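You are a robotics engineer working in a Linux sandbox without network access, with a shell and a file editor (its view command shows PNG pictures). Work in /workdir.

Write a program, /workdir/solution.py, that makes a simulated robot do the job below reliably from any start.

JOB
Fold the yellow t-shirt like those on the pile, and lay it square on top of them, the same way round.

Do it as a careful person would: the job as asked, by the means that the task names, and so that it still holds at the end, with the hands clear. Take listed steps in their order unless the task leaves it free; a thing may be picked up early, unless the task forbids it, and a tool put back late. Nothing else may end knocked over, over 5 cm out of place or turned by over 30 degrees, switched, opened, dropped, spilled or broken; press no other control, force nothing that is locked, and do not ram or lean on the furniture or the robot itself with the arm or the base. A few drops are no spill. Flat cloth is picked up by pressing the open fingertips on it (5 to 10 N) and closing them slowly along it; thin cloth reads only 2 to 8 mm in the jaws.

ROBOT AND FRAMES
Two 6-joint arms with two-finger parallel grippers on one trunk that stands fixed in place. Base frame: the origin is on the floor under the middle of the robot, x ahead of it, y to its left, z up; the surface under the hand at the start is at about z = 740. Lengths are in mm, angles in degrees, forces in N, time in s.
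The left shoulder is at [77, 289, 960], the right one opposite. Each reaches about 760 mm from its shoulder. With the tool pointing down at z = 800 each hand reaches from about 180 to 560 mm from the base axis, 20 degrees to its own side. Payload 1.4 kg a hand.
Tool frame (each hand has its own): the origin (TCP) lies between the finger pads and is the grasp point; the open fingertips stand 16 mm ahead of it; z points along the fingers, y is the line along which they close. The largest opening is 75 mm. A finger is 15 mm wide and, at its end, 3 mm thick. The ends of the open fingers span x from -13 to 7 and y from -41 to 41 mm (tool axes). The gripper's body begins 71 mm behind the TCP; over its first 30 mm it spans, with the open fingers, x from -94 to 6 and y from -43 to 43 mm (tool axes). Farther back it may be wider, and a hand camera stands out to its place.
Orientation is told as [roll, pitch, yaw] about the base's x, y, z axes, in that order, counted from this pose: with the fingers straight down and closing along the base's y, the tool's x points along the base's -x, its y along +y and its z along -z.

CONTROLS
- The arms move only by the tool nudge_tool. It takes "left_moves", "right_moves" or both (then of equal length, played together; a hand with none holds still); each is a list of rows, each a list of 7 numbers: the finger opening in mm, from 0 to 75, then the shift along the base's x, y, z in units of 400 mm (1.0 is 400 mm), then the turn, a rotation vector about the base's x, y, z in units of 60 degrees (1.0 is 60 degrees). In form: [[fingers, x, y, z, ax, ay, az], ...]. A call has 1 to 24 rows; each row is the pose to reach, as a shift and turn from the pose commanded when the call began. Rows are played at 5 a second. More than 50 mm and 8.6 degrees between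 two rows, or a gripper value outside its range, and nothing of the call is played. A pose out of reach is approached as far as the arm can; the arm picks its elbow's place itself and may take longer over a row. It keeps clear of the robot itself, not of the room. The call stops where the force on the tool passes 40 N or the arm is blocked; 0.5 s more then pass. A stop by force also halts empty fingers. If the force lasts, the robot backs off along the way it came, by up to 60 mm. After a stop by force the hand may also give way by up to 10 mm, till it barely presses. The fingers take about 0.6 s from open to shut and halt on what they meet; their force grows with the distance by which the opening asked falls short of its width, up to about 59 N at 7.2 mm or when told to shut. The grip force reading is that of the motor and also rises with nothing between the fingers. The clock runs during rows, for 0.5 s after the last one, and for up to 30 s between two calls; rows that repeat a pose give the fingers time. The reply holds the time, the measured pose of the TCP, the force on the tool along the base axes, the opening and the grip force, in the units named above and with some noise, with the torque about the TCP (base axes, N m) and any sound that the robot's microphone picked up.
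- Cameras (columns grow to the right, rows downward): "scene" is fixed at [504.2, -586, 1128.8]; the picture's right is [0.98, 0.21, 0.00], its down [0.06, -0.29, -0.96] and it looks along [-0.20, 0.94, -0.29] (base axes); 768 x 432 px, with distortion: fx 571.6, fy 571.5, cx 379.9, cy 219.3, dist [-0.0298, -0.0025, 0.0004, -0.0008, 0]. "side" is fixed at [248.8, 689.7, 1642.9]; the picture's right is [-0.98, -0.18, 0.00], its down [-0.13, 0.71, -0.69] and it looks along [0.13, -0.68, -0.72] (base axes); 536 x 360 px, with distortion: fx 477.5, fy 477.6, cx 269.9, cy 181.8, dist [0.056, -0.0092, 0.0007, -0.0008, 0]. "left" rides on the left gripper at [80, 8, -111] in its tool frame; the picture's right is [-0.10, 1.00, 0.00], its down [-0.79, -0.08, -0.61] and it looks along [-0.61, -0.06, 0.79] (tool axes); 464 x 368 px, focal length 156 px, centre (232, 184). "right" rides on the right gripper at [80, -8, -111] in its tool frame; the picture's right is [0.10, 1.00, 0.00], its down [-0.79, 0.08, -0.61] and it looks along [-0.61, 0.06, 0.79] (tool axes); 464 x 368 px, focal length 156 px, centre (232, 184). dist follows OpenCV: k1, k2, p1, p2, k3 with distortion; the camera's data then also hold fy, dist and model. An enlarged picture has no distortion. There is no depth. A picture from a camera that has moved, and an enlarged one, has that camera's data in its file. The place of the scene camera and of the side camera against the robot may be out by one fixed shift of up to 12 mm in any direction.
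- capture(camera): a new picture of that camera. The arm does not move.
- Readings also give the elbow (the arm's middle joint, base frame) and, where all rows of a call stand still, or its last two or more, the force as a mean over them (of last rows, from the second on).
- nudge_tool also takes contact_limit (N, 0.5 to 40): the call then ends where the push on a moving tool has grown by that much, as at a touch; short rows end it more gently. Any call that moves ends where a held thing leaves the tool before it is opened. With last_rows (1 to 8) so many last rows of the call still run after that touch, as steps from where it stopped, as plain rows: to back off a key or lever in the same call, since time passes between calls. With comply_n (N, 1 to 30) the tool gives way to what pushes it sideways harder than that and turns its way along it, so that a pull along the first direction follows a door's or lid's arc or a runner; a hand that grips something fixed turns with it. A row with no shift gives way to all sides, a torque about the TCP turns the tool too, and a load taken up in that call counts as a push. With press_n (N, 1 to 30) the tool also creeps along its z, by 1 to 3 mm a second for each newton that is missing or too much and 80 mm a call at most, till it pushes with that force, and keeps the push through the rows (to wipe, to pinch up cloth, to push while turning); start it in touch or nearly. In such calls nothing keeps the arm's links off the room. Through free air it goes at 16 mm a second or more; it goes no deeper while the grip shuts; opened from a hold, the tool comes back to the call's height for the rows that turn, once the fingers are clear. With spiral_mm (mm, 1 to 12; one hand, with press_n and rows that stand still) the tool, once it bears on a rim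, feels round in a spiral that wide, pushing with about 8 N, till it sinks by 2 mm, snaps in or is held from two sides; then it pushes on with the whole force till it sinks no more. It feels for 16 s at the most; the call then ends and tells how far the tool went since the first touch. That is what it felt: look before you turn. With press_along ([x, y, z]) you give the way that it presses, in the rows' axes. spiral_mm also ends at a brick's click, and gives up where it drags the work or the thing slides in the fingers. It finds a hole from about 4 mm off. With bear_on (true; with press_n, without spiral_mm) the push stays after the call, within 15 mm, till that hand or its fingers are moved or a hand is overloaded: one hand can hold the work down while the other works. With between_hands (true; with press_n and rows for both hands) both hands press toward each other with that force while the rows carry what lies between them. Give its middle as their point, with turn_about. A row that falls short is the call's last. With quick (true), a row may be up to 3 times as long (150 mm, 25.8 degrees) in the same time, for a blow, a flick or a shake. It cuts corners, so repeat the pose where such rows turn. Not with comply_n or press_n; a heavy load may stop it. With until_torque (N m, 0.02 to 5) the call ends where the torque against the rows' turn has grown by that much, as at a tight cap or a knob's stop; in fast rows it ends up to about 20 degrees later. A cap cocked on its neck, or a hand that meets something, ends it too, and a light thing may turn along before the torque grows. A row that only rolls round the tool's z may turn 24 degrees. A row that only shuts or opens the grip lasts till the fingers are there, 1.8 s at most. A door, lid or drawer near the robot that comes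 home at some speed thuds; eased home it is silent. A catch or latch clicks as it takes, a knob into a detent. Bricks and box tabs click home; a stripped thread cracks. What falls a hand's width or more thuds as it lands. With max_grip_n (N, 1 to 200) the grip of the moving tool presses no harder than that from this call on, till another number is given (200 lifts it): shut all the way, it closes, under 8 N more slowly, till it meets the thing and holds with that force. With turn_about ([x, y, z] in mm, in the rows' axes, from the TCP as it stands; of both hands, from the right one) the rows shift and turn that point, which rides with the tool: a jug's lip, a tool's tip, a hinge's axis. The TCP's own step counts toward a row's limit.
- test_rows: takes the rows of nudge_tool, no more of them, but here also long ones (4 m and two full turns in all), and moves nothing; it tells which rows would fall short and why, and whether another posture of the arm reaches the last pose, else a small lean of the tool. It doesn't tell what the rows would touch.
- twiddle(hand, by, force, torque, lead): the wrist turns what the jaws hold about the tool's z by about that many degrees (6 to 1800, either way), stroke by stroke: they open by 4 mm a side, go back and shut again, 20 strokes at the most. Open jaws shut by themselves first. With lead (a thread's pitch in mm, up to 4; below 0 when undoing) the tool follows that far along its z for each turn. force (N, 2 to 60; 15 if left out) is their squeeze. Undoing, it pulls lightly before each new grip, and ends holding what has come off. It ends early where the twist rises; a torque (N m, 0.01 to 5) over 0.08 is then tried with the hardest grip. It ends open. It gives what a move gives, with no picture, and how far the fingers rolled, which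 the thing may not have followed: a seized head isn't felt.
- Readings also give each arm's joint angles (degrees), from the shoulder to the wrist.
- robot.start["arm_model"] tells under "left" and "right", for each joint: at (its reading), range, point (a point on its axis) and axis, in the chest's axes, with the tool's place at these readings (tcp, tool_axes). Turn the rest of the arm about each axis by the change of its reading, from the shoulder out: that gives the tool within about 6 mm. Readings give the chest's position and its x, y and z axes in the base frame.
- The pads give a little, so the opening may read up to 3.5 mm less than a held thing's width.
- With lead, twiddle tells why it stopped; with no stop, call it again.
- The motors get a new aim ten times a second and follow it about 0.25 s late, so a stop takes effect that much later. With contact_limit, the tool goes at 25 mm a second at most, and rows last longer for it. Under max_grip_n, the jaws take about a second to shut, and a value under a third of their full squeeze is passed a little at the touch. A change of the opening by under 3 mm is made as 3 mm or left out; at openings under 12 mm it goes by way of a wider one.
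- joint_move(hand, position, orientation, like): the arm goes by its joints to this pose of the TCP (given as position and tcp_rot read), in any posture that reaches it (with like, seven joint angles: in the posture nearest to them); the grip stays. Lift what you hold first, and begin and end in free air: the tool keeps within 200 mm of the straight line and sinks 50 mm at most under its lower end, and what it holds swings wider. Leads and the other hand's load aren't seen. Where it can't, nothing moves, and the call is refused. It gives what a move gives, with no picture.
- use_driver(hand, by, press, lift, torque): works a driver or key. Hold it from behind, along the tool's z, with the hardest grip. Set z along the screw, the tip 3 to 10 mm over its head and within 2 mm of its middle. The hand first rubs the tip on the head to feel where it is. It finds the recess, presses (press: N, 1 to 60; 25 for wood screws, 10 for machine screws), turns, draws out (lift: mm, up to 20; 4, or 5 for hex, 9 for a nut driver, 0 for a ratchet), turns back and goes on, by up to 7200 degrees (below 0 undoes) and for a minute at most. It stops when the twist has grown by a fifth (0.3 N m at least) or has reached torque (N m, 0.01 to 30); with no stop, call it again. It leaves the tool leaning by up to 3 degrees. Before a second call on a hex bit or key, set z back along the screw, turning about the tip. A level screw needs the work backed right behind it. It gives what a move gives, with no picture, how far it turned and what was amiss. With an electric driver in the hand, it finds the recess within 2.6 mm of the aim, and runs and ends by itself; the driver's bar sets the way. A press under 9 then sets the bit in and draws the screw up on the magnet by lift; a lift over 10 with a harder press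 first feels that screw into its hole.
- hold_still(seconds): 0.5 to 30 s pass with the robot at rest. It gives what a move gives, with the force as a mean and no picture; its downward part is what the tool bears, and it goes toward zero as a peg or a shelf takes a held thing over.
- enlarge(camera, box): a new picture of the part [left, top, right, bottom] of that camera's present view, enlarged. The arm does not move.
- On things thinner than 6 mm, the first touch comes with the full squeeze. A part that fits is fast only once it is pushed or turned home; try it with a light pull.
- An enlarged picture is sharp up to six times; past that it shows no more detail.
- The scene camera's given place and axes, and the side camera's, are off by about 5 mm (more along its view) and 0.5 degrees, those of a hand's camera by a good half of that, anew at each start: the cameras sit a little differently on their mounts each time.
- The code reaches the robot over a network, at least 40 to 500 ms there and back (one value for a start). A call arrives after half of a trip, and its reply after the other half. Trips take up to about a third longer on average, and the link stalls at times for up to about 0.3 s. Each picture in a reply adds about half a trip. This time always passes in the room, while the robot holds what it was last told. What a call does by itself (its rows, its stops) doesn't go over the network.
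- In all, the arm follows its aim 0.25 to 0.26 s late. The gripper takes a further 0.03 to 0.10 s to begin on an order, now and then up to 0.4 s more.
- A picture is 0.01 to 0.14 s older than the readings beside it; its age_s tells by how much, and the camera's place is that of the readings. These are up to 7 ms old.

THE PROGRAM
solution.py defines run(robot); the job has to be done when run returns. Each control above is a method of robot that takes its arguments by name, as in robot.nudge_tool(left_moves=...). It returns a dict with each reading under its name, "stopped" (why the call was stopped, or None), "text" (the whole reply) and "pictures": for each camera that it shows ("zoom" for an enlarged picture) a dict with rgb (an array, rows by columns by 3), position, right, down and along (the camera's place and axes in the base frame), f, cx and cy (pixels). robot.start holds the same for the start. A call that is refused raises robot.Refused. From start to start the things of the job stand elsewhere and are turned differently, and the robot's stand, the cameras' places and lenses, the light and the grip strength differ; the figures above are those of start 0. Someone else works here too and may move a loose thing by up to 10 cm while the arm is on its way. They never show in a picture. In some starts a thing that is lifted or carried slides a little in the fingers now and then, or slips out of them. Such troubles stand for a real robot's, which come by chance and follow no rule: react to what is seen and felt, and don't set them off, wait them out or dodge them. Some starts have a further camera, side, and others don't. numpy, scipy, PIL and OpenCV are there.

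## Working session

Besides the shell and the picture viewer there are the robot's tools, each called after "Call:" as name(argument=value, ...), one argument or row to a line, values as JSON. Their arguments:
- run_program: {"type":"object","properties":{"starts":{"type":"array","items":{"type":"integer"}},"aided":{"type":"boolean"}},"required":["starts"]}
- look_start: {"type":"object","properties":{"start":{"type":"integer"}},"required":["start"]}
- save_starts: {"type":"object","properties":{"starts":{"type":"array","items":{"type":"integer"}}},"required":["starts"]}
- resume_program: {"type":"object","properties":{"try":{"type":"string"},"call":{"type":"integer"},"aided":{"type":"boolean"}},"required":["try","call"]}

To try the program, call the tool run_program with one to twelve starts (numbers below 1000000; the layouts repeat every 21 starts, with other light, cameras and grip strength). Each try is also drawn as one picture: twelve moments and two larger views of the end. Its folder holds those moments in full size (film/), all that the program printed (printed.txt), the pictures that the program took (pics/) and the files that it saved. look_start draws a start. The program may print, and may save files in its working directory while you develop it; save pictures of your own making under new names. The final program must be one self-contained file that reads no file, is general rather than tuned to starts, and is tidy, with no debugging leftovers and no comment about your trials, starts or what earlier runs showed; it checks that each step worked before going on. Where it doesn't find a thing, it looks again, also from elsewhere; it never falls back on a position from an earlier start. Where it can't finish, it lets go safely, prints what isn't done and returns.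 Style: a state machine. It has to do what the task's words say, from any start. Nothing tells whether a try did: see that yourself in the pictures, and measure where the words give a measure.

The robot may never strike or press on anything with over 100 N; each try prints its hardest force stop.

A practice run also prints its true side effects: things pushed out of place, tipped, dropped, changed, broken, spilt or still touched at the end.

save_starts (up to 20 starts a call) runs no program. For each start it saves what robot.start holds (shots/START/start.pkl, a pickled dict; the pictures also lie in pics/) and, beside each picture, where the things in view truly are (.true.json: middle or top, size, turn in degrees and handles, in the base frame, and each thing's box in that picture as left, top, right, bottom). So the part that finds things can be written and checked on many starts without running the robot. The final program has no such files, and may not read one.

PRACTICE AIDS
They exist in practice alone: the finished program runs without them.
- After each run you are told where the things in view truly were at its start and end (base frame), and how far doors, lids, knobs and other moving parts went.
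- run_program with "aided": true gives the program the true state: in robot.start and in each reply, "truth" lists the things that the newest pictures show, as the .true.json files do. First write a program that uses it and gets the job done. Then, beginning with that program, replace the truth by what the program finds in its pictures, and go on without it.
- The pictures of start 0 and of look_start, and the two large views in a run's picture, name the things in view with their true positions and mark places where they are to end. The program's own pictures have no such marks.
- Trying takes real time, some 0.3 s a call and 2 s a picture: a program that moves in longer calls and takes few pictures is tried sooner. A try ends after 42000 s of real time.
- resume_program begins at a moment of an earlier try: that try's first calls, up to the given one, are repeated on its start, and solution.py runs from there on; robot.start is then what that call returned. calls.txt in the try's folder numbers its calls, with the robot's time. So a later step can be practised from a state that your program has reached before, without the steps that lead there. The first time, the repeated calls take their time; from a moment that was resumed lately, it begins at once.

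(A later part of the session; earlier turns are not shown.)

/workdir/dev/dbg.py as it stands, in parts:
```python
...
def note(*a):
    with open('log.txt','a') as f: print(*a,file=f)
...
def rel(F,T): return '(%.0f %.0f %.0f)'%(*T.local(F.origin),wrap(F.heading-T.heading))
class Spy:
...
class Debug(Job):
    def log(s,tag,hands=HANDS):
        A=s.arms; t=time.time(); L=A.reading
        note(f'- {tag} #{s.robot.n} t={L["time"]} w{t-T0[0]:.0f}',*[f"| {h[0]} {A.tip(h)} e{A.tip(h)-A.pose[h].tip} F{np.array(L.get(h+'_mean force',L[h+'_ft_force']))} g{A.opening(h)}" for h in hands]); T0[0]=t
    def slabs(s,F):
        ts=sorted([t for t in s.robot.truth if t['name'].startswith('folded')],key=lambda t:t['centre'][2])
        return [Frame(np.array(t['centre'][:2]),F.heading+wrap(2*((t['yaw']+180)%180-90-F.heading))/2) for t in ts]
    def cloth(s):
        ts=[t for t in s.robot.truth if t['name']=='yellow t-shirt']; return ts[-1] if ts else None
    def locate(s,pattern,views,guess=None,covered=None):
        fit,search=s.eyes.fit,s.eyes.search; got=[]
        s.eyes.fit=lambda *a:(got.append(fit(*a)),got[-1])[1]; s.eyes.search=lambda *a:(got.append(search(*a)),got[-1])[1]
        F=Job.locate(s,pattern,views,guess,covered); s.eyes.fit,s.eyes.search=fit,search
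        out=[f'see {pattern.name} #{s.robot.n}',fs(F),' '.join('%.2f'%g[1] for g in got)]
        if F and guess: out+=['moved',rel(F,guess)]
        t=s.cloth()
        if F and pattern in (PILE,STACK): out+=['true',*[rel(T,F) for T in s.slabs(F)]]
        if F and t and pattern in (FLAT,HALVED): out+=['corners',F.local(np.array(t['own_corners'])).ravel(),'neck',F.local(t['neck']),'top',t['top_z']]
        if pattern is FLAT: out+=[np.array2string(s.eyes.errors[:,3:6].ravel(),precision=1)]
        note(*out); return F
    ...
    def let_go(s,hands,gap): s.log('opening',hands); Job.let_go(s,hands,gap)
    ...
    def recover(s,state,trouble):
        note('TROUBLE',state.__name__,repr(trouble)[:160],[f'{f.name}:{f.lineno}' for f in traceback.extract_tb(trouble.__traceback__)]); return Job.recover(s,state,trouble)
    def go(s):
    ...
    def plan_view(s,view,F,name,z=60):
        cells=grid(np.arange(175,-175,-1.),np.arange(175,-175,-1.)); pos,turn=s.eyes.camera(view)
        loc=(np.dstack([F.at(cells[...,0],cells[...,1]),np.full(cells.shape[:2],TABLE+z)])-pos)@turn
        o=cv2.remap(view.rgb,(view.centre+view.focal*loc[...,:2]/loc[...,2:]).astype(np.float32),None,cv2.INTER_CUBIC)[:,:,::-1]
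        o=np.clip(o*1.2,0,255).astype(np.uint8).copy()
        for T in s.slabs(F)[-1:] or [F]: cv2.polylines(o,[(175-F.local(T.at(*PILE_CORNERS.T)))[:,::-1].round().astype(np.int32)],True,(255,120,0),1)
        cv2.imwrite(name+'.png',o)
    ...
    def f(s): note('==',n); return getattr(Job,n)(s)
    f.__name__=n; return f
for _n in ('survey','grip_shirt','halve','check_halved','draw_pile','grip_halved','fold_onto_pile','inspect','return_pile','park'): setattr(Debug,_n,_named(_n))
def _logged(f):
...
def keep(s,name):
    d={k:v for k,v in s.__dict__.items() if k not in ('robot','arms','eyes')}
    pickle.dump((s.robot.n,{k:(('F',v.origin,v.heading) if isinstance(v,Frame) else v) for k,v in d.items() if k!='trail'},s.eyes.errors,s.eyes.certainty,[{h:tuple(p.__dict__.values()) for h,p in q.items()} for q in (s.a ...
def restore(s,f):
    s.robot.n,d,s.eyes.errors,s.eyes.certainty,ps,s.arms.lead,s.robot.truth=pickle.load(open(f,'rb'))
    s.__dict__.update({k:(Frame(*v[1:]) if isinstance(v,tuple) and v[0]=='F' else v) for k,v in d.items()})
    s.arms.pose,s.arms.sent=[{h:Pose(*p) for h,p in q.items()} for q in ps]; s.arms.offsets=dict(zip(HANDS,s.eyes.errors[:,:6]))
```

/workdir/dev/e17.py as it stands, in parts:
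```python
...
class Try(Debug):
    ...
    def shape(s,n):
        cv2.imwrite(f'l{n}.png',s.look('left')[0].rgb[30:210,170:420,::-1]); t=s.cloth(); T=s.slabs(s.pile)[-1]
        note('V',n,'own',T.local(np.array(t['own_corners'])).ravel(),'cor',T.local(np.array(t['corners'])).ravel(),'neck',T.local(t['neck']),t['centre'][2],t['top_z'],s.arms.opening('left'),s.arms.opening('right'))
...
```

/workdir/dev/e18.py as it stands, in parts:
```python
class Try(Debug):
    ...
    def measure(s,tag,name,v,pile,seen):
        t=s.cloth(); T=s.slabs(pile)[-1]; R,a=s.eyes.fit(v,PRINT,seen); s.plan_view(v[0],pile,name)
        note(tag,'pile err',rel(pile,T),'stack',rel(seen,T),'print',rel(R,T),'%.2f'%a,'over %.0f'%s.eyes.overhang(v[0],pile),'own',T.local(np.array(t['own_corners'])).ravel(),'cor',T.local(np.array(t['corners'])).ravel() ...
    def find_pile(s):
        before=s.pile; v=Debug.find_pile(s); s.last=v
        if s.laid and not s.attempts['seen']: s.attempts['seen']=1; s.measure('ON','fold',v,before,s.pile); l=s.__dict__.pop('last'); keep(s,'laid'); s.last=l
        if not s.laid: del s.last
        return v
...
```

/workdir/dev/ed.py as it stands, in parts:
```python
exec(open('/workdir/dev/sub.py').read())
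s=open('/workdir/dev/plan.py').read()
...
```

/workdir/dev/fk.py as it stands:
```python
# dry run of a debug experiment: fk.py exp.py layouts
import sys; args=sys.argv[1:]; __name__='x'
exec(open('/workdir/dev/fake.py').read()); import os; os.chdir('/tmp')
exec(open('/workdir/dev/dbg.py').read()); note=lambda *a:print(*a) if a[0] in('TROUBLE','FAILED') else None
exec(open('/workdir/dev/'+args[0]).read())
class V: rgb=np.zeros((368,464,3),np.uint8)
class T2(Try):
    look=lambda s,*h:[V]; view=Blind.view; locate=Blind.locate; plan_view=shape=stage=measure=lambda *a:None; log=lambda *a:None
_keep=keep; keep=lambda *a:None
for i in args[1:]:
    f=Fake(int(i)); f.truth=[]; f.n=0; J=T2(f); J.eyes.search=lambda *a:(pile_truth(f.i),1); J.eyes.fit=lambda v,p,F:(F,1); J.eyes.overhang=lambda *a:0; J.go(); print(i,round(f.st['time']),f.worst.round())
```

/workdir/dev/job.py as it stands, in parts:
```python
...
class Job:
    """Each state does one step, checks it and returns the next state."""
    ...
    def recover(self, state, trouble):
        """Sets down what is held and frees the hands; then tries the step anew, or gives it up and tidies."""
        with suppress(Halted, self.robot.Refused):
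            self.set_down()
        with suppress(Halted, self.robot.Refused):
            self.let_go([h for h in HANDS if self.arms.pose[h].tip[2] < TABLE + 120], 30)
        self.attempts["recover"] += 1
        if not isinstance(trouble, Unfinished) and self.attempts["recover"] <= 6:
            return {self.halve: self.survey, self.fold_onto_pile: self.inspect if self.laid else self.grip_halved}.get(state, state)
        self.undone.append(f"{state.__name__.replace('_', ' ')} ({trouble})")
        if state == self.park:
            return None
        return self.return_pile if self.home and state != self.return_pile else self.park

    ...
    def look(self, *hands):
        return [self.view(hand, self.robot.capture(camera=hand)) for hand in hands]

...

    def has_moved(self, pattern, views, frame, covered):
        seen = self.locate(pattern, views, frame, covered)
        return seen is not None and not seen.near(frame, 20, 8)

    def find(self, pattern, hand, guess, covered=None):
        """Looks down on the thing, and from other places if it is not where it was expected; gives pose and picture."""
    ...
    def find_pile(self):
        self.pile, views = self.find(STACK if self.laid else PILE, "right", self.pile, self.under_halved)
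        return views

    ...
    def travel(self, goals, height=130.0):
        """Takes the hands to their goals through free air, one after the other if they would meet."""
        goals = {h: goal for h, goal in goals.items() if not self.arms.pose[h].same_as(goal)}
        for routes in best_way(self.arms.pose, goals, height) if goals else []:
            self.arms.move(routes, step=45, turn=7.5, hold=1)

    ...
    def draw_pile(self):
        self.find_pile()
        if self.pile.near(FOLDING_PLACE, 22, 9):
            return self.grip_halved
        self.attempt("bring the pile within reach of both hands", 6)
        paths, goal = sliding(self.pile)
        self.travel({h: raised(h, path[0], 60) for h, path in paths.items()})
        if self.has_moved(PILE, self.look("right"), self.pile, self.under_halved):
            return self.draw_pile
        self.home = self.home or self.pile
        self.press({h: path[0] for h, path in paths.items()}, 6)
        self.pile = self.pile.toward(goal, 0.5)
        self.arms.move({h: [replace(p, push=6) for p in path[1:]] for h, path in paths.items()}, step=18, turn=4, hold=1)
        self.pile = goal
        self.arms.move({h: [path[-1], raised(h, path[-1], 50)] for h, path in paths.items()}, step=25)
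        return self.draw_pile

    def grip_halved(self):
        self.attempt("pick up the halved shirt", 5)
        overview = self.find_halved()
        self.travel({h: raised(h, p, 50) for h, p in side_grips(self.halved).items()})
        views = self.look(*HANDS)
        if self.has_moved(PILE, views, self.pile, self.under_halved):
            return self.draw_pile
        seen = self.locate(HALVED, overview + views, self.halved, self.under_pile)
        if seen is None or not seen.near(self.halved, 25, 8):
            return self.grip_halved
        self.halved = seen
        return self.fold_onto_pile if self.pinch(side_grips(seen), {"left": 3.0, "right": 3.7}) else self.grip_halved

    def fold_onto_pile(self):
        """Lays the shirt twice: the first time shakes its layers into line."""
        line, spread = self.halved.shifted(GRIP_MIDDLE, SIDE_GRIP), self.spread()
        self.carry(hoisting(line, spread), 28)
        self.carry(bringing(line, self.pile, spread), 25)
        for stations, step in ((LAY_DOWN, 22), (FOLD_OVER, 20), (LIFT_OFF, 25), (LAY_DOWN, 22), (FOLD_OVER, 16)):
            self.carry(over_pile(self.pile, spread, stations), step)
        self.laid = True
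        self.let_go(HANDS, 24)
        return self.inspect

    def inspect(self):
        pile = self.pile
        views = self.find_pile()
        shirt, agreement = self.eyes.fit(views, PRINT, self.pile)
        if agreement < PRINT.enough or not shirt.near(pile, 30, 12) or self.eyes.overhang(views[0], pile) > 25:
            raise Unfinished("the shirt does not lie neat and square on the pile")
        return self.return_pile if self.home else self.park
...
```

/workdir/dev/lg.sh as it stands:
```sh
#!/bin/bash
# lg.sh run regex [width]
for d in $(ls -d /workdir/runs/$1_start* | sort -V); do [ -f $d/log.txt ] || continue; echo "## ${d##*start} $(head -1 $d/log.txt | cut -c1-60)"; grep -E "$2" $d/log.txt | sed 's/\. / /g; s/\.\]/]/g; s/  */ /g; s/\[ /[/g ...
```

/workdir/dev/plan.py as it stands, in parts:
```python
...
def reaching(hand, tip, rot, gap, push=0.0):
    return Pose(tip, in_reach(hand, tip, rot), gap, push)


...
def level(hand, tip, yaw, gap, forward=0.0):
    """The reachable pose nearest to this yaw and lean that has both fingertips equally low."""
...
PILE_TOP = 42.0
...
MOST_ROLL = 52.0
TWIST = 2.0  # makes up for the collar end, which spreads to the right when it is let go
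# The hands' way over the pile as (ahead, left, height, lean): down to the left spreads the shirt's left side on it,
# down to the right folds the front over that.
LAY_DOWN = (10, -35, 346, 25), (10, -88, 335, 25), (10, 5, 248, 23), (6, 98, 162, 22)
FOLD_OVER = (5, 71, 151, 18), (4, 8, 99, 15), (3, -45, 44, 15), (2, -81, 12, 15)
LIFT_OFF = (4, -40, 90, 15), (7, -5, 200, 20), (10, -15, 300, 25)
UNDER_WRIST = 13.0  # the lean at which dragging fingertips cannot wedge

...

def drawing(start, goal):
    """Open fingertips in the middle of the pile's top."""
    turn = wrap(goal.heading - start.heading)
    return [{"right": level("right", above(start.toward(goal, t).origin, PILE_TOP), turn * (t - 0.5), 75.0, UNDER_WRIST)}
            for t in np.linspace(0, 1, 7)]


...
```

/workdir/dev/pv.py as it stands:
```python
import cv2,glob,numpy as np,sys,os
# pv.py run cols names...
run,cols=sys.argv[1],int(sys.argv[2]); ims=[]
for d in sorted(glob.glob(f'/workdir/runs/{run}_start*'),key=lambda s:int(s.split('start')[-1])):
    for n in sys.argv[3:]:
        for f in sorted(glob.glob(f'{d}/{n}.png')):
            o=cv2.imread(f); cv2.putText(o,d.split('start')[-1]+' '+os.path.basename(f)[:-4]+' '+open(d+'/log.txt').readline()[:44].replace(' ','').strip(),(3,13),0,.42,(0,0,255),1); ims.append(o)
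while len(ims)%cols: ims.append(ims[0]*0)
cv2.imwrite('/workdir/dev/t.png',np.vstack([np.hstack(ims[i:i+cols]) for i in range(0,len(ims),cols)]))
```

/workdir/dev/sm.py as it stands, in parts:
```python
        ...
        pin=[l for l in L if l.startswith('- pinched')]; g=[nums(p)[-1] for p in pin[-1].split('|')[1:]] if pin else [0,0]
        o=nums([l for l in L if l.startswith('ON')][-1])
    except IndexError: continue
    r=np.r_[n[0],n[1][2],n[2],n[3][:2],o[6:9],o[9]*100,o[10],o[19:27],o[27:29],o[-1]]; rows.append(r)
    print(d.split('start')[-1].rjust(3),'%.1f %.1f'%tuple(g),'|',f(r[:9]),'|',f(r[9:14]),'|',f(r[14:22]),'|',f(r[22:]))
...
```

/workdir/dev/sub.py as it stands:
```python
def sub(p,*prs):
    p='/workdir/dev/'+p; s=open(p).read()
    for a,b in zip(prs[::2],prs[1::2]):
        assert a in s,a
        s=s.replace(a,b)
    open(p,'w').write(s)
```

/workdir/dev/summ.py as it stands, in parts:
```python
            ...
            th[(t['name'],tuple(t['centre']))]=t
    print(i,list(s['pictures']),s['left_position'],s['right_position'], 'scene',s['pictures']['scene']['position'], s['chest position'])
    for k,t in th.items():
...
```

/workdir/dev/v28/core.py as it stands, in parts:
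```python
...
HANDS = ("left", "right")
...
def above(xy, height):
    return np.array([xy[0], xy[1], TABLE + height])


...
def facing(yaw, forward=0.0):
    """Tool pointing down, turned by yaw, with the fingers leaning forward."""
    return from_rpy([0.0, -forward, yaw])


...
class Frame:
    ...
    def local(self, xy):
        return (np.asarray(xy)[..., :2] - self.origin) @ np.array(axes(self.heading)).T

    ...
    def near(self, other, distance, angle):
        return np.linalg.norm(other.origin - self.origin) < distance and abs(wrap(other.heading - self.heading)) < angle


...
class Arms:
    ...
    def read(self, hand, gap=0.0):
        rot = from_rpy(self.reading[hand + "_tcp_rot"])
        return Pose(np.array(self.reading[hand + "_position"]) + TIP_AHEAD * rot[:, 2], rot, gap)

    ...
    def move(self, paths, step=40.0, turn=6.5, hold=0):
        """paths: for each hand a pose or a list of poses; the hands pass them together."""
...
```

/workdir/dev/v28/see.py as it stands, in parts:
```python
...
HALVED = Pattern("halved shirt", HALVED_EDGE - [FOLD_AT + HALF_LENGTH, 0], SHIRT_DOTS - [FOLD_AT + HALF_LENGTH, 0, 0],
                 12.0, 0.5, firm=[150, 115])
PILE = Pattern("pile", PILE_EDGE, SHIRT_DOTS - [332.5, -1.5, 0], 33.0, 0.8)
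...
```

```bash
cd /workdir; mkdir -p dev/v33; cp dev/core.py dev/see.py dev/plan.py dev/job.py dev/v33/; cat > dev/e20.py <<'E'
class Try(Debug):
    def locate(s,*a): return Job.locate(s,*a)
    def shape(s,n):
        pile=s.P; s.pile=pile; v=s.find_pile(); s.plan_view(v[0],pile,f'p{n}'); t=s.cloth(); T=s.slabs(pile)[-1]
        note('V',n,'own',T.local(np.array(t['own_corners'])).ravel(),'cor',np.c_[T.local(np.array(t['corners'])),np.array(t['corners'])[:,2]-782].ravel(),'neck',T.local(t['neck']),t['centre'][2],t['top_z'],t['lies_open'],'slab',rel(T,pile))
        h='right'; s.travel({k:(reaching(h,above(pile.origin+[-90,-175],30),facing(55,22),75.0) if k==h else s.PARKED[k]) for k in HANDS})
        cv2.imwrite(f'l{n}.png',s.look(h)[0].rgb[70:250,107:357,::-1])
    def at(s,a,l,z,yaw,gap,push=0,lean=8):
        return replace(level('right',above(s.P.at(a,l),PILE_TOP+z),s.P.heading+yaw,gap,lean),push=push)
    def pat(s):
        spots=[(-80,55),(0,55),(70,55),(70,-50),(20,-30),(-20,0),(-70,-50)]
        s.travel({'right':s.at(*spots[0],75,90,45)})
        for a,l in spots:
            s.arms.move({'right':[s.at(a,l,60,90,45),s.at(a,l,25,90,45),s.at(a,l,14,90,45,3),s.at(a,l,14,90,45,6)]},step=25,hold=2); s.log('pat',['right'])
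            s.arms.move({'right':[s.at(a,l,30,90,45),s.at(a,l,60,90,45)]},step=25)
    def spread_at(s,a,l,yaw,g=45):
        s.travel({'right':s.at(a,l,75,yaw,0)})
        s.arms.move({'right':[s.at(a,l,25,yaw,0),s.at(a,l,14,yaw,0,2),s.at(a,l,14,yaw,0,3)]},step=25,hold=2); s.log('down',['right'])
        s.arms.move({'right':[s.at(a,l,14,yaw,x,3) for x in np.linspace(8,g,5)]},hold=2); s.log('spread',['right'])
        s.arms.move({'right':[s.at(a,l,30,yaw,g),s.at(a,l,60,yaw,g)]},step=25)
def run(robot):
    import glob
    p=np.array(robot.start['right_position']); 
    J=Try(Spy(robot)); restore(J,'/workdir/runs/033_start%d/laid.pkl'%START); J.P=J.slabs(J.pile)[-1]
    try:
        J.shape(0); J.pat(); J.shape(1); J.spread_at(30,-50,110,30); J.shape(2); J.spread_at(10,-15,110,30); J.shape(3)
    except Exception as e: note('FAILED',repr(e),[f'{f.name}:{f.lineno}' for f in traceback.extract_tb(e.__traceback__)])
E
echo "START=4218" > dev/st.py; dev/mk.sh dev/core.py dev/see.py dev/plan.py dev/job.py dev/dbg.py dev/st.py dev/e20.py; sed -n '55,60p' runs/033_start4218/calls.txt | cut -c1-150
```

```text
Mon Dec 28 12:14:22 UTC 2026
55 135.4 s nudge_tool
56 140.7 s nudge_tool
57 140.9 s capture
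58 144.0 s nudge_tool
59 144.1 s capture
60 148.3 s nudge_tool
```

Call:
resume_program(
  try="033_start4218",
  call=57,
  aided=true,
)

```text
start 4218: the program ran to its end; ended at 220 s after 39 calls; force stops 0; side effects: tee pile was pushed out of place; picture: runs/034_start4218/film.png
truly, at the start (base frame, mm): yellow t-shirt middle [484.0, -5.0, 742.0], its own corners (two of the hem, then the upper outer ends) [[257.0, 168.0, 742.0], [248.0, -165.0, 742.0], [592.0, -261.0, 743.0], [606.0, 244.0, 743.0]], the middle of its top edge [687.0, -11.0, 742.0], 100% lying open; folded yellow t-shirt middle [407.0, -454.0, 771.0], turned -83.0 degrees; folded yellow t-shirt middle [407.0, -446.0, 750.0], turned -85.0 degrees
truly, at the end (base frame, mm): yellow t-shirt middle [437.0, -205.0, 794.0], its own corners (two of the hem, then the upper outer ends) [[462.0, -286.0, 783.0], [435.0, -301.0, 784.0], [497.0, -209.0, 791.0], [405.0, -245.0, 783.0]], the middle of its top edge [465.0, -309.0, 784.0], 27% lying open; folded yellow t-shirt middle [432.0, -202.0, 771.0], turned -152.0 degrees; folded yellow t-shirt middle [430.0, -199.0, 750.0], turned -154.0 degrees
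```

```bash
cd /workdir; cut -c1-230 runs/034_start4218/log.txt; cat > dev/pl2.py <<'E'
import sys,glob,cv2,numpy as np
rows=[]
for d in sys.argv[1:]:
    d='/workdir/runs/'+d; n=len(glob.glob(d+'/p?.png'))
    rows.append(np.hstack([np.vstack([cv2.imread(f'{d}/p{i}.png'),cv2.resize(np.clip(cv2.imread(f'{d}/l{i}.png')*1.4,0,255).astype(np.uint8),(350,252),interpolation=cv2.INTER_CUBIC)]) for i in range(n)]))
w=max(r.shape[1] for r in rows)
cv2.imwrite('/workdir/dev/t.png',np.vstack([np.pad(r,((0,0),(0,w-r.shape[1]),(0,0))) for r in rows]))
E
python3 dev/pl2.py 034_start4218
```

```text
V 0 own [ 90. -13.  86. -40.  37.  55.  25. -44.] cor [ 92. -94.  24. 119.  74.  13. -92.  75.  26. -93. -71.  16.] neck [104. -21.] 797.0 829.0 0.25 slab (0 0 0)
- pat #63 t=154.6 w931 | r [ 435. -109.  788.] e[-8. -4. -8.] F[3. 2. 9.] g44.2
- pat #65 t=158.8 w52 | r [ 473. -180.  788.] e[-8. -3. -8.] F[2. 2. 9.] g44.2
- pat #67 t=162.9 w49 | r [ 505. -240.  785.] e[ -9.  -2. -11.] F[6. 1. 9.] g44.2
- pat #69 t=167.3 w40 | r [ 410. -286.  788.] e[-11.   1.  -8.] F[3. 1. 9.] g44.4
- pat #71 t=171.4 w46 | r [ 405. -237.  790.] e[-10.  -3.  -6.] F[ 0. -1.  9.] g44.4
- pat #73 t=175.2 w41 | r [ 413. -188.  789.] e[-10.  -3.  -7.] F[ 1. -0.  7.] g44.4
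- pat #75 t=179.2 w34 | r [ 343. -169.  788.] e[-12.  -5.  -8.] F[ 0. -1.  7.] g44.2
V 1 own [ 88. -13.  88. -45.  37.  54.  25. -44.] cor [  93. -103.   11.  120.   75.   12.  -93.   73.   23.  -94.  -77.   10.] neck [109. -22.] 794.0 817.0 0.27 slab (0 0 0)
- down #82 t=192.6 w48 | r [ 392. -253.  790.] e[-10.  -1.  -6.] F[1. 0. 5.] g0.0
- spread #83 t=195.6 w43 | r [ 389. -252.  790.] e[-13.  -0.  -6.] F[-0.  0.  2.] g30.0
V 2 own [ 89. -13.  89. -44.  37.  54.  25. -44.] cor [  92. -103.   11.  121.   76.   11.  -92.   73.   24.  -93.  -77.    9.] neck [110. -21.] 794.0 817.0 0.27 slab (0 0 0)
- down #90 t=208.6 w55 | r [ 412. -218.  791.] e[-11.  -0.  -5.] F[0. 0. 5.] g0.0
- spread #91 t=211.3 w40 | r [ 417. -220.  790.] e[-7. -2. -6.] F[1. 0. 7.] g29.5
V 3 own [ 88. -13.  89. -44.  37.  54.  25. -44.] cor [  92. -103.   11.  120.   77.   11.  -92.   73.   24.  -94.  -77.    8.] neck [110. -21.] 794.0 817.0 0.27 slab (0 0 0)
```

View /workdir/dev/t.png

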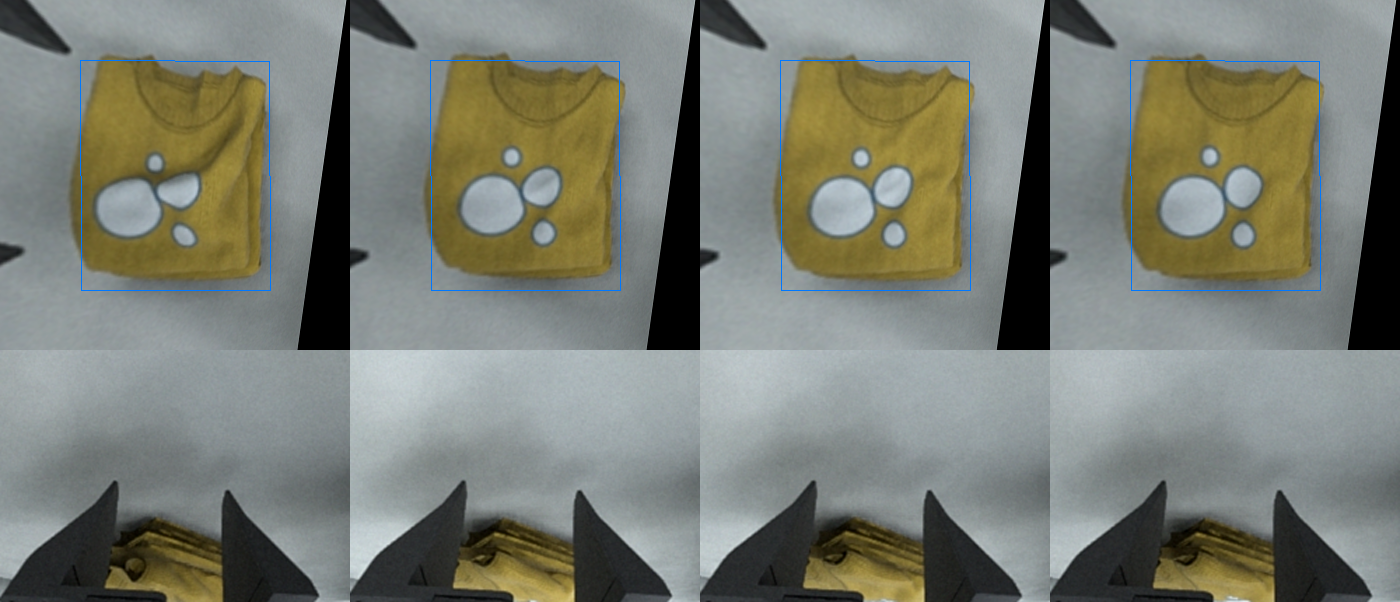

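```bash
cd /workdir; cat dev/sub.py; python3 - <<'E'
exec(open('/workdir/dev/sub.py').read())
sub('plan.py','TWIST = 2.0 ','TWIST = 4.5 ',
'''LAY_DOWN = (10, -35, 346, 25), (10, -88, 335, 25), (10, 5, 248, 23), (6, 98, 162, 22)
FOLD_OVER = (5, 71, 151, 18), (4, 8, 99, 15), (3, -45, 44, 15), (2, -81, 12, 15)
LIFT_OFF = (4, -40, 90, 15), (7, -5, 200, 20), (10, -15, 300, 25)
''','''LAY_DOWN = (6, -35, 346, 25), (6, -88, 335, 25), (6, 5, 248, 23), (2, 98, 162, 22)
FOLD_OVER = (1, 71, 151, 18), (0, 8, 99, 15), (-1, -45, 44, 15), (-2, -81, 12, 15)
LIFT_OFF = (0, -40, 90, 15), (3, -5, 200, 20), (6, -15, 300, 25)
PATS = (-10, 5), (15, -25), (55, -52), (-68, -50), (-72, 52), (-5, 55), (62, 52), (20, -10)
''',
'''def drawing(start, goal):''','''def patting(pile):
    """Open fingertips that come straight down on the folded shirt, from its middle outward."""
    return [replace(level("right", above(pile.at(*spot), PILE_TOP + height), pile.heading + 90, 45.0, 8), push=push)
            for spot in PATS for height, push in ((65, 0), (25, 0), (8, 0), (7, 4), (7, 4), (7, 4), (25, 0), (65, 0))]


def drawing(start, goal):''')
sub('job.py','''        views = self.look(*HANDS)
        if self.has_moved(PILE, views, self.pile, self.under_halved):
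            return self.draw_pile
        seen = self.locate(HALVED, overview + views, self.halved, self.under_pile)
''','''        seen = self.locate(HALVED, overview + self.look(*HANDS), self.halved, self.under_pile)
''',
'''        self.let_go(HANDS, 24)
        return self.inspect
''','''        self.let_go(HANDS, 24)
        return self.smooth

    def smooth(self):
        path = patting(self.pile)
        self.travel({"left": self.PARKED["left"], "right": path[0]})
        self.arms.move({"right": path}, step=25, hold=1)
        return self.inspect
''',
'self.inspect if self.laid else self.grip_halved','self.smooth if self.laid else self.check_halved',
'''    def has_moved(self, pattern, views, frame, covered):
        seen = self.locate(pattern, views, frame, covered)
        return seen is not None and not seen.near(frame, 20, 8)

''','',
'''        if self.has_moved(PILE, self.look("right"), self.pile, self.under_halved):
            return self.draw_pile
''','''        seen = self.locate(PILE, self.look("right"), self.pile, self.under_halved)
        if seen and not seen.near(self.pile, 20, 8):
            return self.draw_pile
''')
sub('dbg.py',"'fold_onto_pile','inspect'","'fold_onto_pile','smooth','inspect'")
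E
python3 - <<'E'
s=open('/workdir/dev/e18.py').read()
s=s.replace("    def find_pile(s):","""    def smooth(s):
        p=s.pile; v=Debug.find_pile(s); s.measure('RAW','raw',v,p,s.pile); s.pile=p; keep(s,'raw'); return Debug.smooth(s)
    smooth.__name__='smooth'
    def find_pile(s):""").replace("t['centre'][2],'top',t['top_z'])","t['centre'][2],'top',t['top_z'],'open',t['lies_open'])")
open('/workdir/dev/e18.py','w').write(s)
s=open('/workdir/dev/sm.py').read()
s=s.replace("o[27:29],o[-1]]","o[27:29],o[31:33]]").replace("l.startswith('ON')","l.startswith(TAG)").replace("rows=[]","rows=[]; TAG=sys.argv.pop() if sys.argv[-1] in('ON','RAW','OFF') else 'ON'")
open('/workdir/dev/sm.py','w').write(s)
E
python3 dev/fake.py 0 5 11 19; echo; python3 dev/fk.py e18.py 0 3; dev/mk.sh dev/core.py dev/see.py dev/plan.py dev/job.py dev/dbg.py dev/e18.py
```

```text
def sub(p,*prs):
    p='/workdir/dev/'+p; s=open(p).read()
    for a,b in zip(prs[::2],prs[1::2]):
        assert a in s,a
        s=s.replace(a,b)
    open(p,'w').write(s)
0 193 [ 3.  2. 24. 45.] 3; 5 175 [ 3.  2. 24. 45.] 3; 11 196 [ 4.  2. 24. 45.] 3; 19 181 [ 3.  2. 24. 45.] 3; 
0 196 [ 3.  2. 24. 45.]
3 173 [ 4.  2. 24. 45.]
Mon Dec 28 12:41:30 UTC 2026
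```

Call:
run_program(
  starts=[6301,6302,6303,6304,6305,6306,6307,6308,6309,6312,6313,6319],
  aided=true,
)

```text
start 6301: the program ran to its end; ended at 242 s after 86 calls; force stops 0; side effects: none; picture: runs/035_start6301/film.png
truly, at the start (base frame, mm): yellow t-shirt middle [438.0, -22.0, 742.0], its own corners (two of the hem, then the upper outer ends) [[182.0, 103.0, 742.0], [238.0, -225.0, 742.0], [594.0, -252.0, 742.0], [508.0, 246.0, 743.0]], the middle of its top edge [638.0, 12.0, 742.0], 100% lying open; folded yellow t-shirt middle [479.0, -461.0, 771.0], turned -68.0 degrees; folded yellow t-shirt middle [476.0, -457.0, 750.0], turned -71.0 degrees
truly, at the end (base frame, mm): yellow t-shirt middle [455.0, -455.0, 792.0], its own corners (two of the hem, then the upper outer ends) [[547.0, -445.0, 783.0], [557.0, -458.0, 783.0], [470.0, -405.0, 791.0], [475.0, -514.0, 783.0]], the middle of its top edge [563.0, -420.0, 786.0], 27% lying open; folded yellow t-shirt middle [467.0, -448.0, 771.0], turned -74.0 degrees; folded yellow t-shirt middle [467.0, -444.0, 750.0], turned -78.0 degrees

start 6302: the program ran to its end; ended at 203 s after 79 calls; force stops 0; side effects: none; picture: runs/035_start6302/film.png
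truly, at the start (base frame, mm): yellow t-shirt middle [509.0, 69.0, 742.0], its own corners (two of the hem, then the upper outer ends) [[323.0, 285.0, 742.0], [245.0, -38.0, 742.0], [562.0, -203.0, 743.0], [679.0, 288.0, 743.0]], the middle of its top edge [706.0, 22.0, 742.0], 100% lying open; folded yellow t-shirt middle [335.0, -360.0, 771.0], turned -66.0 degrees; folded yellow t-shirt middle [332.0, -359.0, 750.0], turned -68.0 degrees
truly, at the end (base frame, mm): yellow t-shirt middle [311.0, -363.0, 792.0], its own corners (two of the hem, then the upper outer ends) [[401.0, -360.0, 783.0], [425.0, -361.0, 783.0], [334.0, -315.0, 791.0], [315.0, -429.0, 783.0]], the middle of its top edge [414.0, -327.0, 791.0], 27% lying open; folded yellow t-shirt middle [327.0, -358.0, 771.0], turned -74.0 degrees; folded yellow t-shirt middle [329.0, -351.0, 750.0], turned -78.0 degrees

start 6303: the program ran to its end; ended at 237 s after 87 calls; force stops 0; side effects: none; picture: runs/035_start6303/film.png
truly, at the start (base frame, mm): yellow t-shirt middle [546.0, 49.0, 742.0], its own corners (two of the hem, then the upper outer ends) [[313.0, 213.0, 742.0], [317.0, -120.0, 742.0], [664.0, -202.0, 743.0], [658.0, 302.0, 743.0]], the middle of its top edge [749.0, 51.0, 742.0], 100% lying open; folded yellow t-shirt middle [378.0, -323.0, 771.0], turned -71.0 degrees; folded yellow t-shirt middle [376.0, -317.0, 750.0], turned -74.0 degrees
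truly, at the end (base frame, mm): yellow t-shirt middle [350.0, -313.0, 792.0], its own corners (two of the hem, then the upper outer ends) [[435.0, -310.0, 783.0], [463.0, -313.0, 783.0], [366.0, -279.0, 791.0], [363.0, -364.0, 783.0]], the middle of its top edge [452.0, -270.0, 788.0], 28% lying open; folded yellow t-shirt middle [367.0, -311.0, 771.0], turned -72.0 degrees; folded yellow t-shirt middle [376.0, -303.0, 750.0], turned -80.0 degrees

start 6304: the program ran to its end; ended at 214 s after 87 calls; force stops 0; side effects: none; picture: runs/035_start6304/film.png
truly, at the start (base frame, mm): yellow t-shirt middle [501.0, 123.0, 742.0], its own corners (two of the hem, then the upper outer ends) [[299.0, 324.0, 742.0], [246.0, -5.0, 742.0], [575.0, -144.0, 743.0], [654.0, 354.0, 743.0]], the middle of its top edge [701.0, 91.0, 742.0], 100% lying open; folded yellow t-shirt middle [365.0, -300.0, 771.0], turned -57.0 degrees; folded yellow t-shirt middle [360.0, -301.0, 750.0], turned -59.0 degrees
truly, at the end (base frame, mm): yellow t-shirt middle [346.0, -307.0, 793.0], its own corners (two of the hem, then the upper outer ends) [[433.0, -259.0, 783.0], [455.0, -297.0, 783.0], [357.0, -252.0, 791.0], [391.0, -342.0, 782.0]], the middle of its top edge [450.0, -270.0, 785.0], 28% lying open; folded yellow t-shirt middle [355.0, -305.0, 771.0], turned -67.0 degrees; folded yellow t-shirt middle [356.0, -304.0, 750.0], turned -69.0 degrees

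start 6305: the program ran to its end; ended at 242 s after 85 calls; force stops 0; side effects: none; picture: runs/035_start6305/film.png
truly, at the start (base frame, mm): yellow t-shirt middle [492.0, 46.0, 742.0], its own corners (two of the hem, then the upper outer ends) [[278.0, 235.0, 742.0], [245.0, -96.0, 742.0], [581.0, -216.0, 743.0], [631.0, 286.0, 743.0]], the middle of its top edge [694.0, 26.0, 742.0], 100% lying open; folded yellow t-shirt middle [551.0, -382.0, 771.0], turned -108.0 degrees; folded yellow t-shirt middle [550.0, -377.0, 750.0], turned -110.0 degrees
truly, at the end (base frame, mm): yellow t-shirt middle [543.0, -359.0, 793.0], its own corners (two of the hem, then the upper outer ends) [[620.0, -397.0, 783.0], [622.0, -425.0, 783.0], [586.0, -331.0, 791.0], [520.0, -404.0, 783.0]], the middle of its top edge [651.0, -379.0, 791.0], 27% lying open; folded yellow t-shirt middle [560.0, -366.0, 771.0], turned -106.0 degrees; folded yellow t-shirt middle [555.0, -369.0, 750.0], turned -107.0 degrees

start 6306: the program ran to its end; ended at 248 s after 87 calls; force stops 0; side effects: none; picture: runs/035_start6306/film.png
truly, at the start (base frame, mm): yellow t-shirt middle [480.0, 128.0, 742.0], its own corners (two of the hem, then the upper outer ends) [[249.0, 295.0, 742.0], [248.0, -38.0, 742.0], [594.0, -125.0, 743.0], [595.0, 380.0, 743.0]], the middle of its top edge [683.0, 127.0, 742.0], 100% lying open; folded yellow t-shirt middle [318.0, -354.0, 771.0], turned -73.0 degrees; folded yellow t-shirt middle [316.0, -347.0, 750.0], turned -75.0 degrees
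truly, at the end (base frame, mm): yellow t-shirt middle [309.0, -336.0, 793.0], its own corners (two of the hem, then the upper outer ends) [[412.0, -325.0, 783.0], [411.0, -363.0, 783.0], [337.0, -293.0, 791.0], [315.0, -381.0, 783.0]], the middle of its top edge [412.0, -319.0, 795.0], 27% lying open; folded yellow t-shirt middle [318.0, -339.0, 771.0], turned -81.0 degrees; folded yellow t-shirt middle [322.0, -333.0, 750.0], turned -85.0 degrees

start 6307: the program ran to its end; ended at 214 s after 73 calls; force stops 0; side effects: none; picture: runs/035_start6307/film.png
truly, at the start (base frame, mm): yellow t-shirt middle [473.0, 79.0, 742.0], its own corners (two of the hem, then the upper outer ends) [[238.0, 240.0, 742.0], [245.0, -93.0, 742.0], [593.0, -171.0, 743.0], [582.0, 334.0, 743.0]], the middle of its top edge [676.0, 83.0, 742.0], 100% lying open; folded yellow t-shirt middle [430.0, -318.0, 771.0], turned -117.0 degrees; folded yellow t-shirt middle [428.0, -309.0, 750.0], turned -120.0 degrees
truly, at the end (base frame, mm): yellow t-shirt middle [414.0, -311.0, 792.0], its own corners (two of the hem, then the upper outer ends) [[469.0, -375.0, 783.0], [476.0, -397.0, 783.0], [461.0, -300.0, 791.0], [372.0, -354.0, 783.0]], the middle of its top edge [511.0, -367.0, 787.0], 27% lying open; folded yellow t-shirt middle [425.0, -317.0, 771.0], turned -124.0 degrees; folded yellow t-shirt middle [423.0, -310.0, 750.0], turned -127.0 degrees

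start 6308: the program ran to its end; ended at 247 s after 95 calls; force stops 0; side effects: none; picture: runs/035_start6308/film.png
truly, at the start (base frame, mm): yellow t-shirt middle [501.0, 146.0, 742.0], its own corners (two of the hem, then the upper outer ends) [[250.0, 281.0, 742.0], [293.0, -49.0, 742.0], [647.0, -90.0, 743.0], [582.0, 410.0, 743.0]], the middle of its top edge [702.0, 172.0, 742.0], 100% lying open; folded yellow t-shirt middle [453.0, -330.0, 771.0], turned -89.0 degrees; folded yellow t-shirt middle [451.0, -327.0, 750.0], turned -91.0 degrees
truly, at the end (base frame, mm): yellow t-shirt middle [439.0, -324.0, 792.0], its own corners (two of the hem, then the upper outer ends) [[524.0, -342.0, 783.0], [539.0, -350.0, 783.0], [477.0, -284.0, 791.0], [448.0, -386.0, 783.0]], the middle of its top edge [551.0, -331.0, 783.0], 27% lying open; folded yellow t-shirt middle [451.0, -328.0, 771.0], turned -93.0 degrees; folded yellow t-shirt middle [450.0, -328.0, 750.0], turned -95.0 degrees

start 6309: the program ran to its end; ended at 262 s after 91 calls; force stops 0; side effects: none; picture: runs/035_start6309/film.png
truly, at the start (base frame, mm): yellow t-shirt middle [472.0, 26.0, 742.0], its own corners (two of the hem, then the upper outer ends) [[209.0, 136.0, 742.0], [284.0, -188.0, 742.0], [641.0, -194.0, 743.0], [527.0, 298.0, 743.0]], the middle of its top edge [670.0, 72.0, 742.0], 100% lying open; folded yellow t-shirt middle [426.0, -308.0, 771.0], turned -86.0 degrees; folded yellow t-shirt middle [427.0, -303.0, 750.0], turned -89.0 degrees
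truly, at the end (base frame, mm): yellow t-shirt middle [415.0, -309.0, 794.0], its own corners (two of the hem, then the upper outer ends) [[504.0, -330.0, 783.0], [517.0, -349.0, 783.0], [431.0, -271.0, 793.0], [444.0, -353.0, 783.0]], the middle of its top edge [519.0, -321.0, 790.0], 27% lying open; folded yellow t-shirt middle [422.0, -308.0, 771.0], turned -91.0 degrees; folded yellow t-shirt middle [423.0, -311.0, 750.0], turned -95.0 degrees

start 6312: the program ran to its end; ended at 213 s after 79 calls; force stops 0; side effects: none; picture: runs/035_start6312/film.png
truly, at the start (base frame, mm): yellow t-shirt middle [485.0, 157.0, 742.0], its own corners (two of the hem, then the upper outer ends) [[276.0, 351.0, 742.0], [235.0, 20.0, 742.0], [568.0, -107.0, 743.0], [630.0, 394.0, 743.0]], the middle of its top edge [686.0, 133.0, 742.0], 100% lying open; folded yellow t-shirt middle [453.0, -314.0, 771.0], turned -116.0 degrees; folded yellow t-shirt middle [451.0, -305.0, 750.0], turned -118.0 degrees
truly, at the end (base frame, mm): yellow t-shirt middle [432.0, -295.0, 792.0], its own corners (two of the hem, then the upper outer ends) [[505.0, -338.0, 783.0], [505.0, -355.0, 783.0], [474.0, -258.0, 791.0], [418.0, -342.0, 783.0]], the middle of its top edge [530.0, -352.0, 783.0], 28% lying open; folded yellow t-shirt middle [444.0, -307.0, 771.0], turned -116.0 degrees; folded yellow t-shirt middle [441.0, -305.0, 750.0], turned -118.0 degrees

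start 6313: the program ran to its end; ended at 194 s after 71 calls; force stops 0; side effects: none; picture: runs/035_start6313/film.png
truly, at the start (base frame, mm): yellow t-shirt middle [541.0, -59.0, 742.0], its own corners (two of the hem, then the upper outer ends) [[301.0, 95.0, 742.0], [319.0, -238.0, 742.0], [670.0, -304.0, 743.0], [642.0, 199.0, 743.0]], the middle of its top edge [744.0, -48.0, 742.0], 100% lying open; folded yellow t-shirt middle [385.0, -458.0, 771.0], turned -117.0 degrees; folded yellow t-shirt middle [383.0, -449.0, 750.0], turned -120.0 degrees
truly, at the end (base frame, mm): yellow t-shirt middle [351.0, -433.0, 793.0], its own corners (two of the hem, then the upper outer ends) [[400.0, -497.0, 783.0], [419.0, -519.0, 783.0], [395.0, -436.0, 792.0], [318.0, -469.0, 783.0]], the middle of its top edge [439.0, -505.0, 785.0], 29% lying open; folded yellow t-shirt middle [363.0, -445.0, 771.0], turned -129.0 degrees; folded yellow t-shirt middle [361.0, -438.0, 750.0], turned -132.0 degrees

start 6319: the program ran to its end; ended at 227 s after 86 calls; force stops 0; side effects: none; picture: runs/035_start6319/film.png
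truly, at the start (base frame, mm): yellow t-shirt middle [463.0, 18.0, 742.0], its own corners (two of the hem, then the upper outer ends) [[201.0, 131.0, 742.0], [273.0, -194.0, 742.0], [630.0, -203.0, 743.0], [520.0, 289.0, 743.0]], the middle of its top edge [661.0, 62.0, 742.0], 100% lying open; folded yellow t-shirt middle [474.0, -481.0, 771.0], turned -77.0 degrees; folded yellow t-shirt middle [473.0, -472.0, 750.0], turned -79.0 degrees
truly, at the end (base frame, mm): yellow t-shirt middle [458.0, -461.0, 794.0], its own corners (two of the hem, then the upper outer ends) [[545.0, -464.0, 783.0], [576.0, -508.0, 783.0], [487.0, -427.0, 799.0], [459.0, -502.0, 782.0]], the middle of its top edge [565.0, -449.0, 788.0], 27% lying open; folded yellow t-shirt middle [466.0, -461.0, 771.0], turned -84.0 degrees; folded yellow t-shirt middle [468.0, -456.0, 750.0], turned -87.0 degrees
```

```bash
cd /workdir; python3 dev/sm.py 035 RAW | tail -2; python3 dev/sm.py 035 ON;  python3 dev/sm.py 035 OFF | tail -2; python3 dev/pv.py 035 6 end; dev/lg.sh 035 '^(TROUBLE|FAILED|STOP|END)' | paste - - ; grep -l "Not done" runs/035_*/printed.txt
```

```text
mean        | -142    1  339  345   37   -2  104  -39   35 |   -4   11    0   82    6 |   85  -89   99   79 -107   89 -105  -85 |   95   -2  795  823
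sd          |    3    4    1    2    8    9    7   16    9 |    4    4    3    5    4 |    7    4    6    7    6   11    6    2 |    3    7    1    3
    gapL/R  |  hang: L, Rz, hem, slv                        | print        ag over | corners FR FL RL RR                    | neck    slvRz top
6301 8.8 5.1 | -145   -3  336  343   32  -10  101  -40   20 |    2    6   -4   93    6 |   90  -92  105   76 -107   89 -112  -88 |   99   -3  792  811
6302 7.3 7.7 | -140    4  340  344   32    0  104  -57   35 |   -7   12    1   89    6 |   93  -90  102   67 -111   92 -109  -87 |   92    3  792  814
6303 5.3 6.3 | -138    4  337  343   31    3   92  -58   40 |   -4   22    2   92    8 |   95  -84   92   90 -109  101 -106  -86 |   92   10  792  815
6304 7.2 5.8 | -138    7  341  344   41    4  112  -33   23 |    1    7   -2   95    2 |   89  -95   93   93 -107   81 -107  -87 |  101   -6  793  814
6305 5.9 7.1 | -147    1  337  344   26   14   99  -63   46 |  -11   12    1   92   10 |   73  -96  103   65 -110   95 -115  -82 |   92   10  793  811
6306 3.8 8.1 | -142    0  340  342   47   -1  108  -42   50 |   -5   10    0   80    6 |   81  -97  114   78  -95  104  -97  -85 |   97    5  793  813
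6307 3.8 5.9 | -144   -2  338  345   28    0   97  -52   40 |   -2    7    2   92    4 |   83  -97  101   78 -107   88 -102  -84 |   99    7  792  816
6308 6.7 6.7 | -136    1  339  349   46   -8  117  -19   23 |    2   13   -2   94    4 |   87  -95  102   82  -97   99 -107  -84 |  100    1  792  814
6309 6.7 4.8 | -140    5  340  345   52   -8  112   -8   42 |    5    3   -7   79    4 |   87  -93  104   87 -107   61 -110  -88 |   96  -11  794  817
6312 4.7 8.1 | -142    7  339  345   30    9  105  -35   42 |   -4   10   -2   96    8 |   88  -87   96   85 -109   93 -104  -93 |   97   -5  792  814
6313 6.6 7.0 | -147   -9  339  345   34  -18   99  -38   29 |   -7    9   -1   93    6 |   83  -94   95   80 -117   92 -113  -82 |   97    2  793  812
6319 7.2 6.1 | -142   -2  340  347   42   -9  105  -28   34 |    1   11   -1   88    4 |   95  -99  104   76 -108   88  -92  -88 |  100    0  794  817
mean        | -142    1  339  345   37   -2  104  -39   35 |   -2   10   -1   90    6 |   87  -93  101   80 -107   90 -106  -86 |   97    1  793  814
sd          |    3    4    1    2    8    9    7   16    9 |    5    5    2    5    2 |    6    4    6    8    6   11    6    3 |    3    6    1    2
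mean        | -142    1  339  345   37   -2  104  -39   35 |    0    6    0   98    4 |  -10  -92   96   -6   -3   86 -108    3 |   97    2  793  814
sd          |    3    4    1    2    8    9    7   16    9 |    4    5    3    4    3 |   93    4    7   86  104   11    5   87 |    3    7    1    2
## 6301 1	END (-2 18 -9) (-3 14 -5)
## 6302 2	END (-1 13 -13) (-5 7 -9)
## 6303 3	END (0 21 -10) (-11 16 -2)
## 6304 4	END (-14 3 -13) (-16 3 -11)
## 6305 5	END (-6 11 -0) (-2 15 1)
## 6306 6	END (12 19 -13) (7 15 -9)
## 6307 7	END (-7 2 -10) (-2 -3 -7)
## 6308 8	END (-3 1 -8) (-2 1 -6)
## 6309 9	END (-2 -3 -9) (-3 -0 -5)
## 6312 12	END (-16 -2 -2) (-12 -3 -0)
## 6313 13	END (-31 8 -15) (-26 3 -12)
## 6319 19	END (7 28 -10) (4 23 -7)
```

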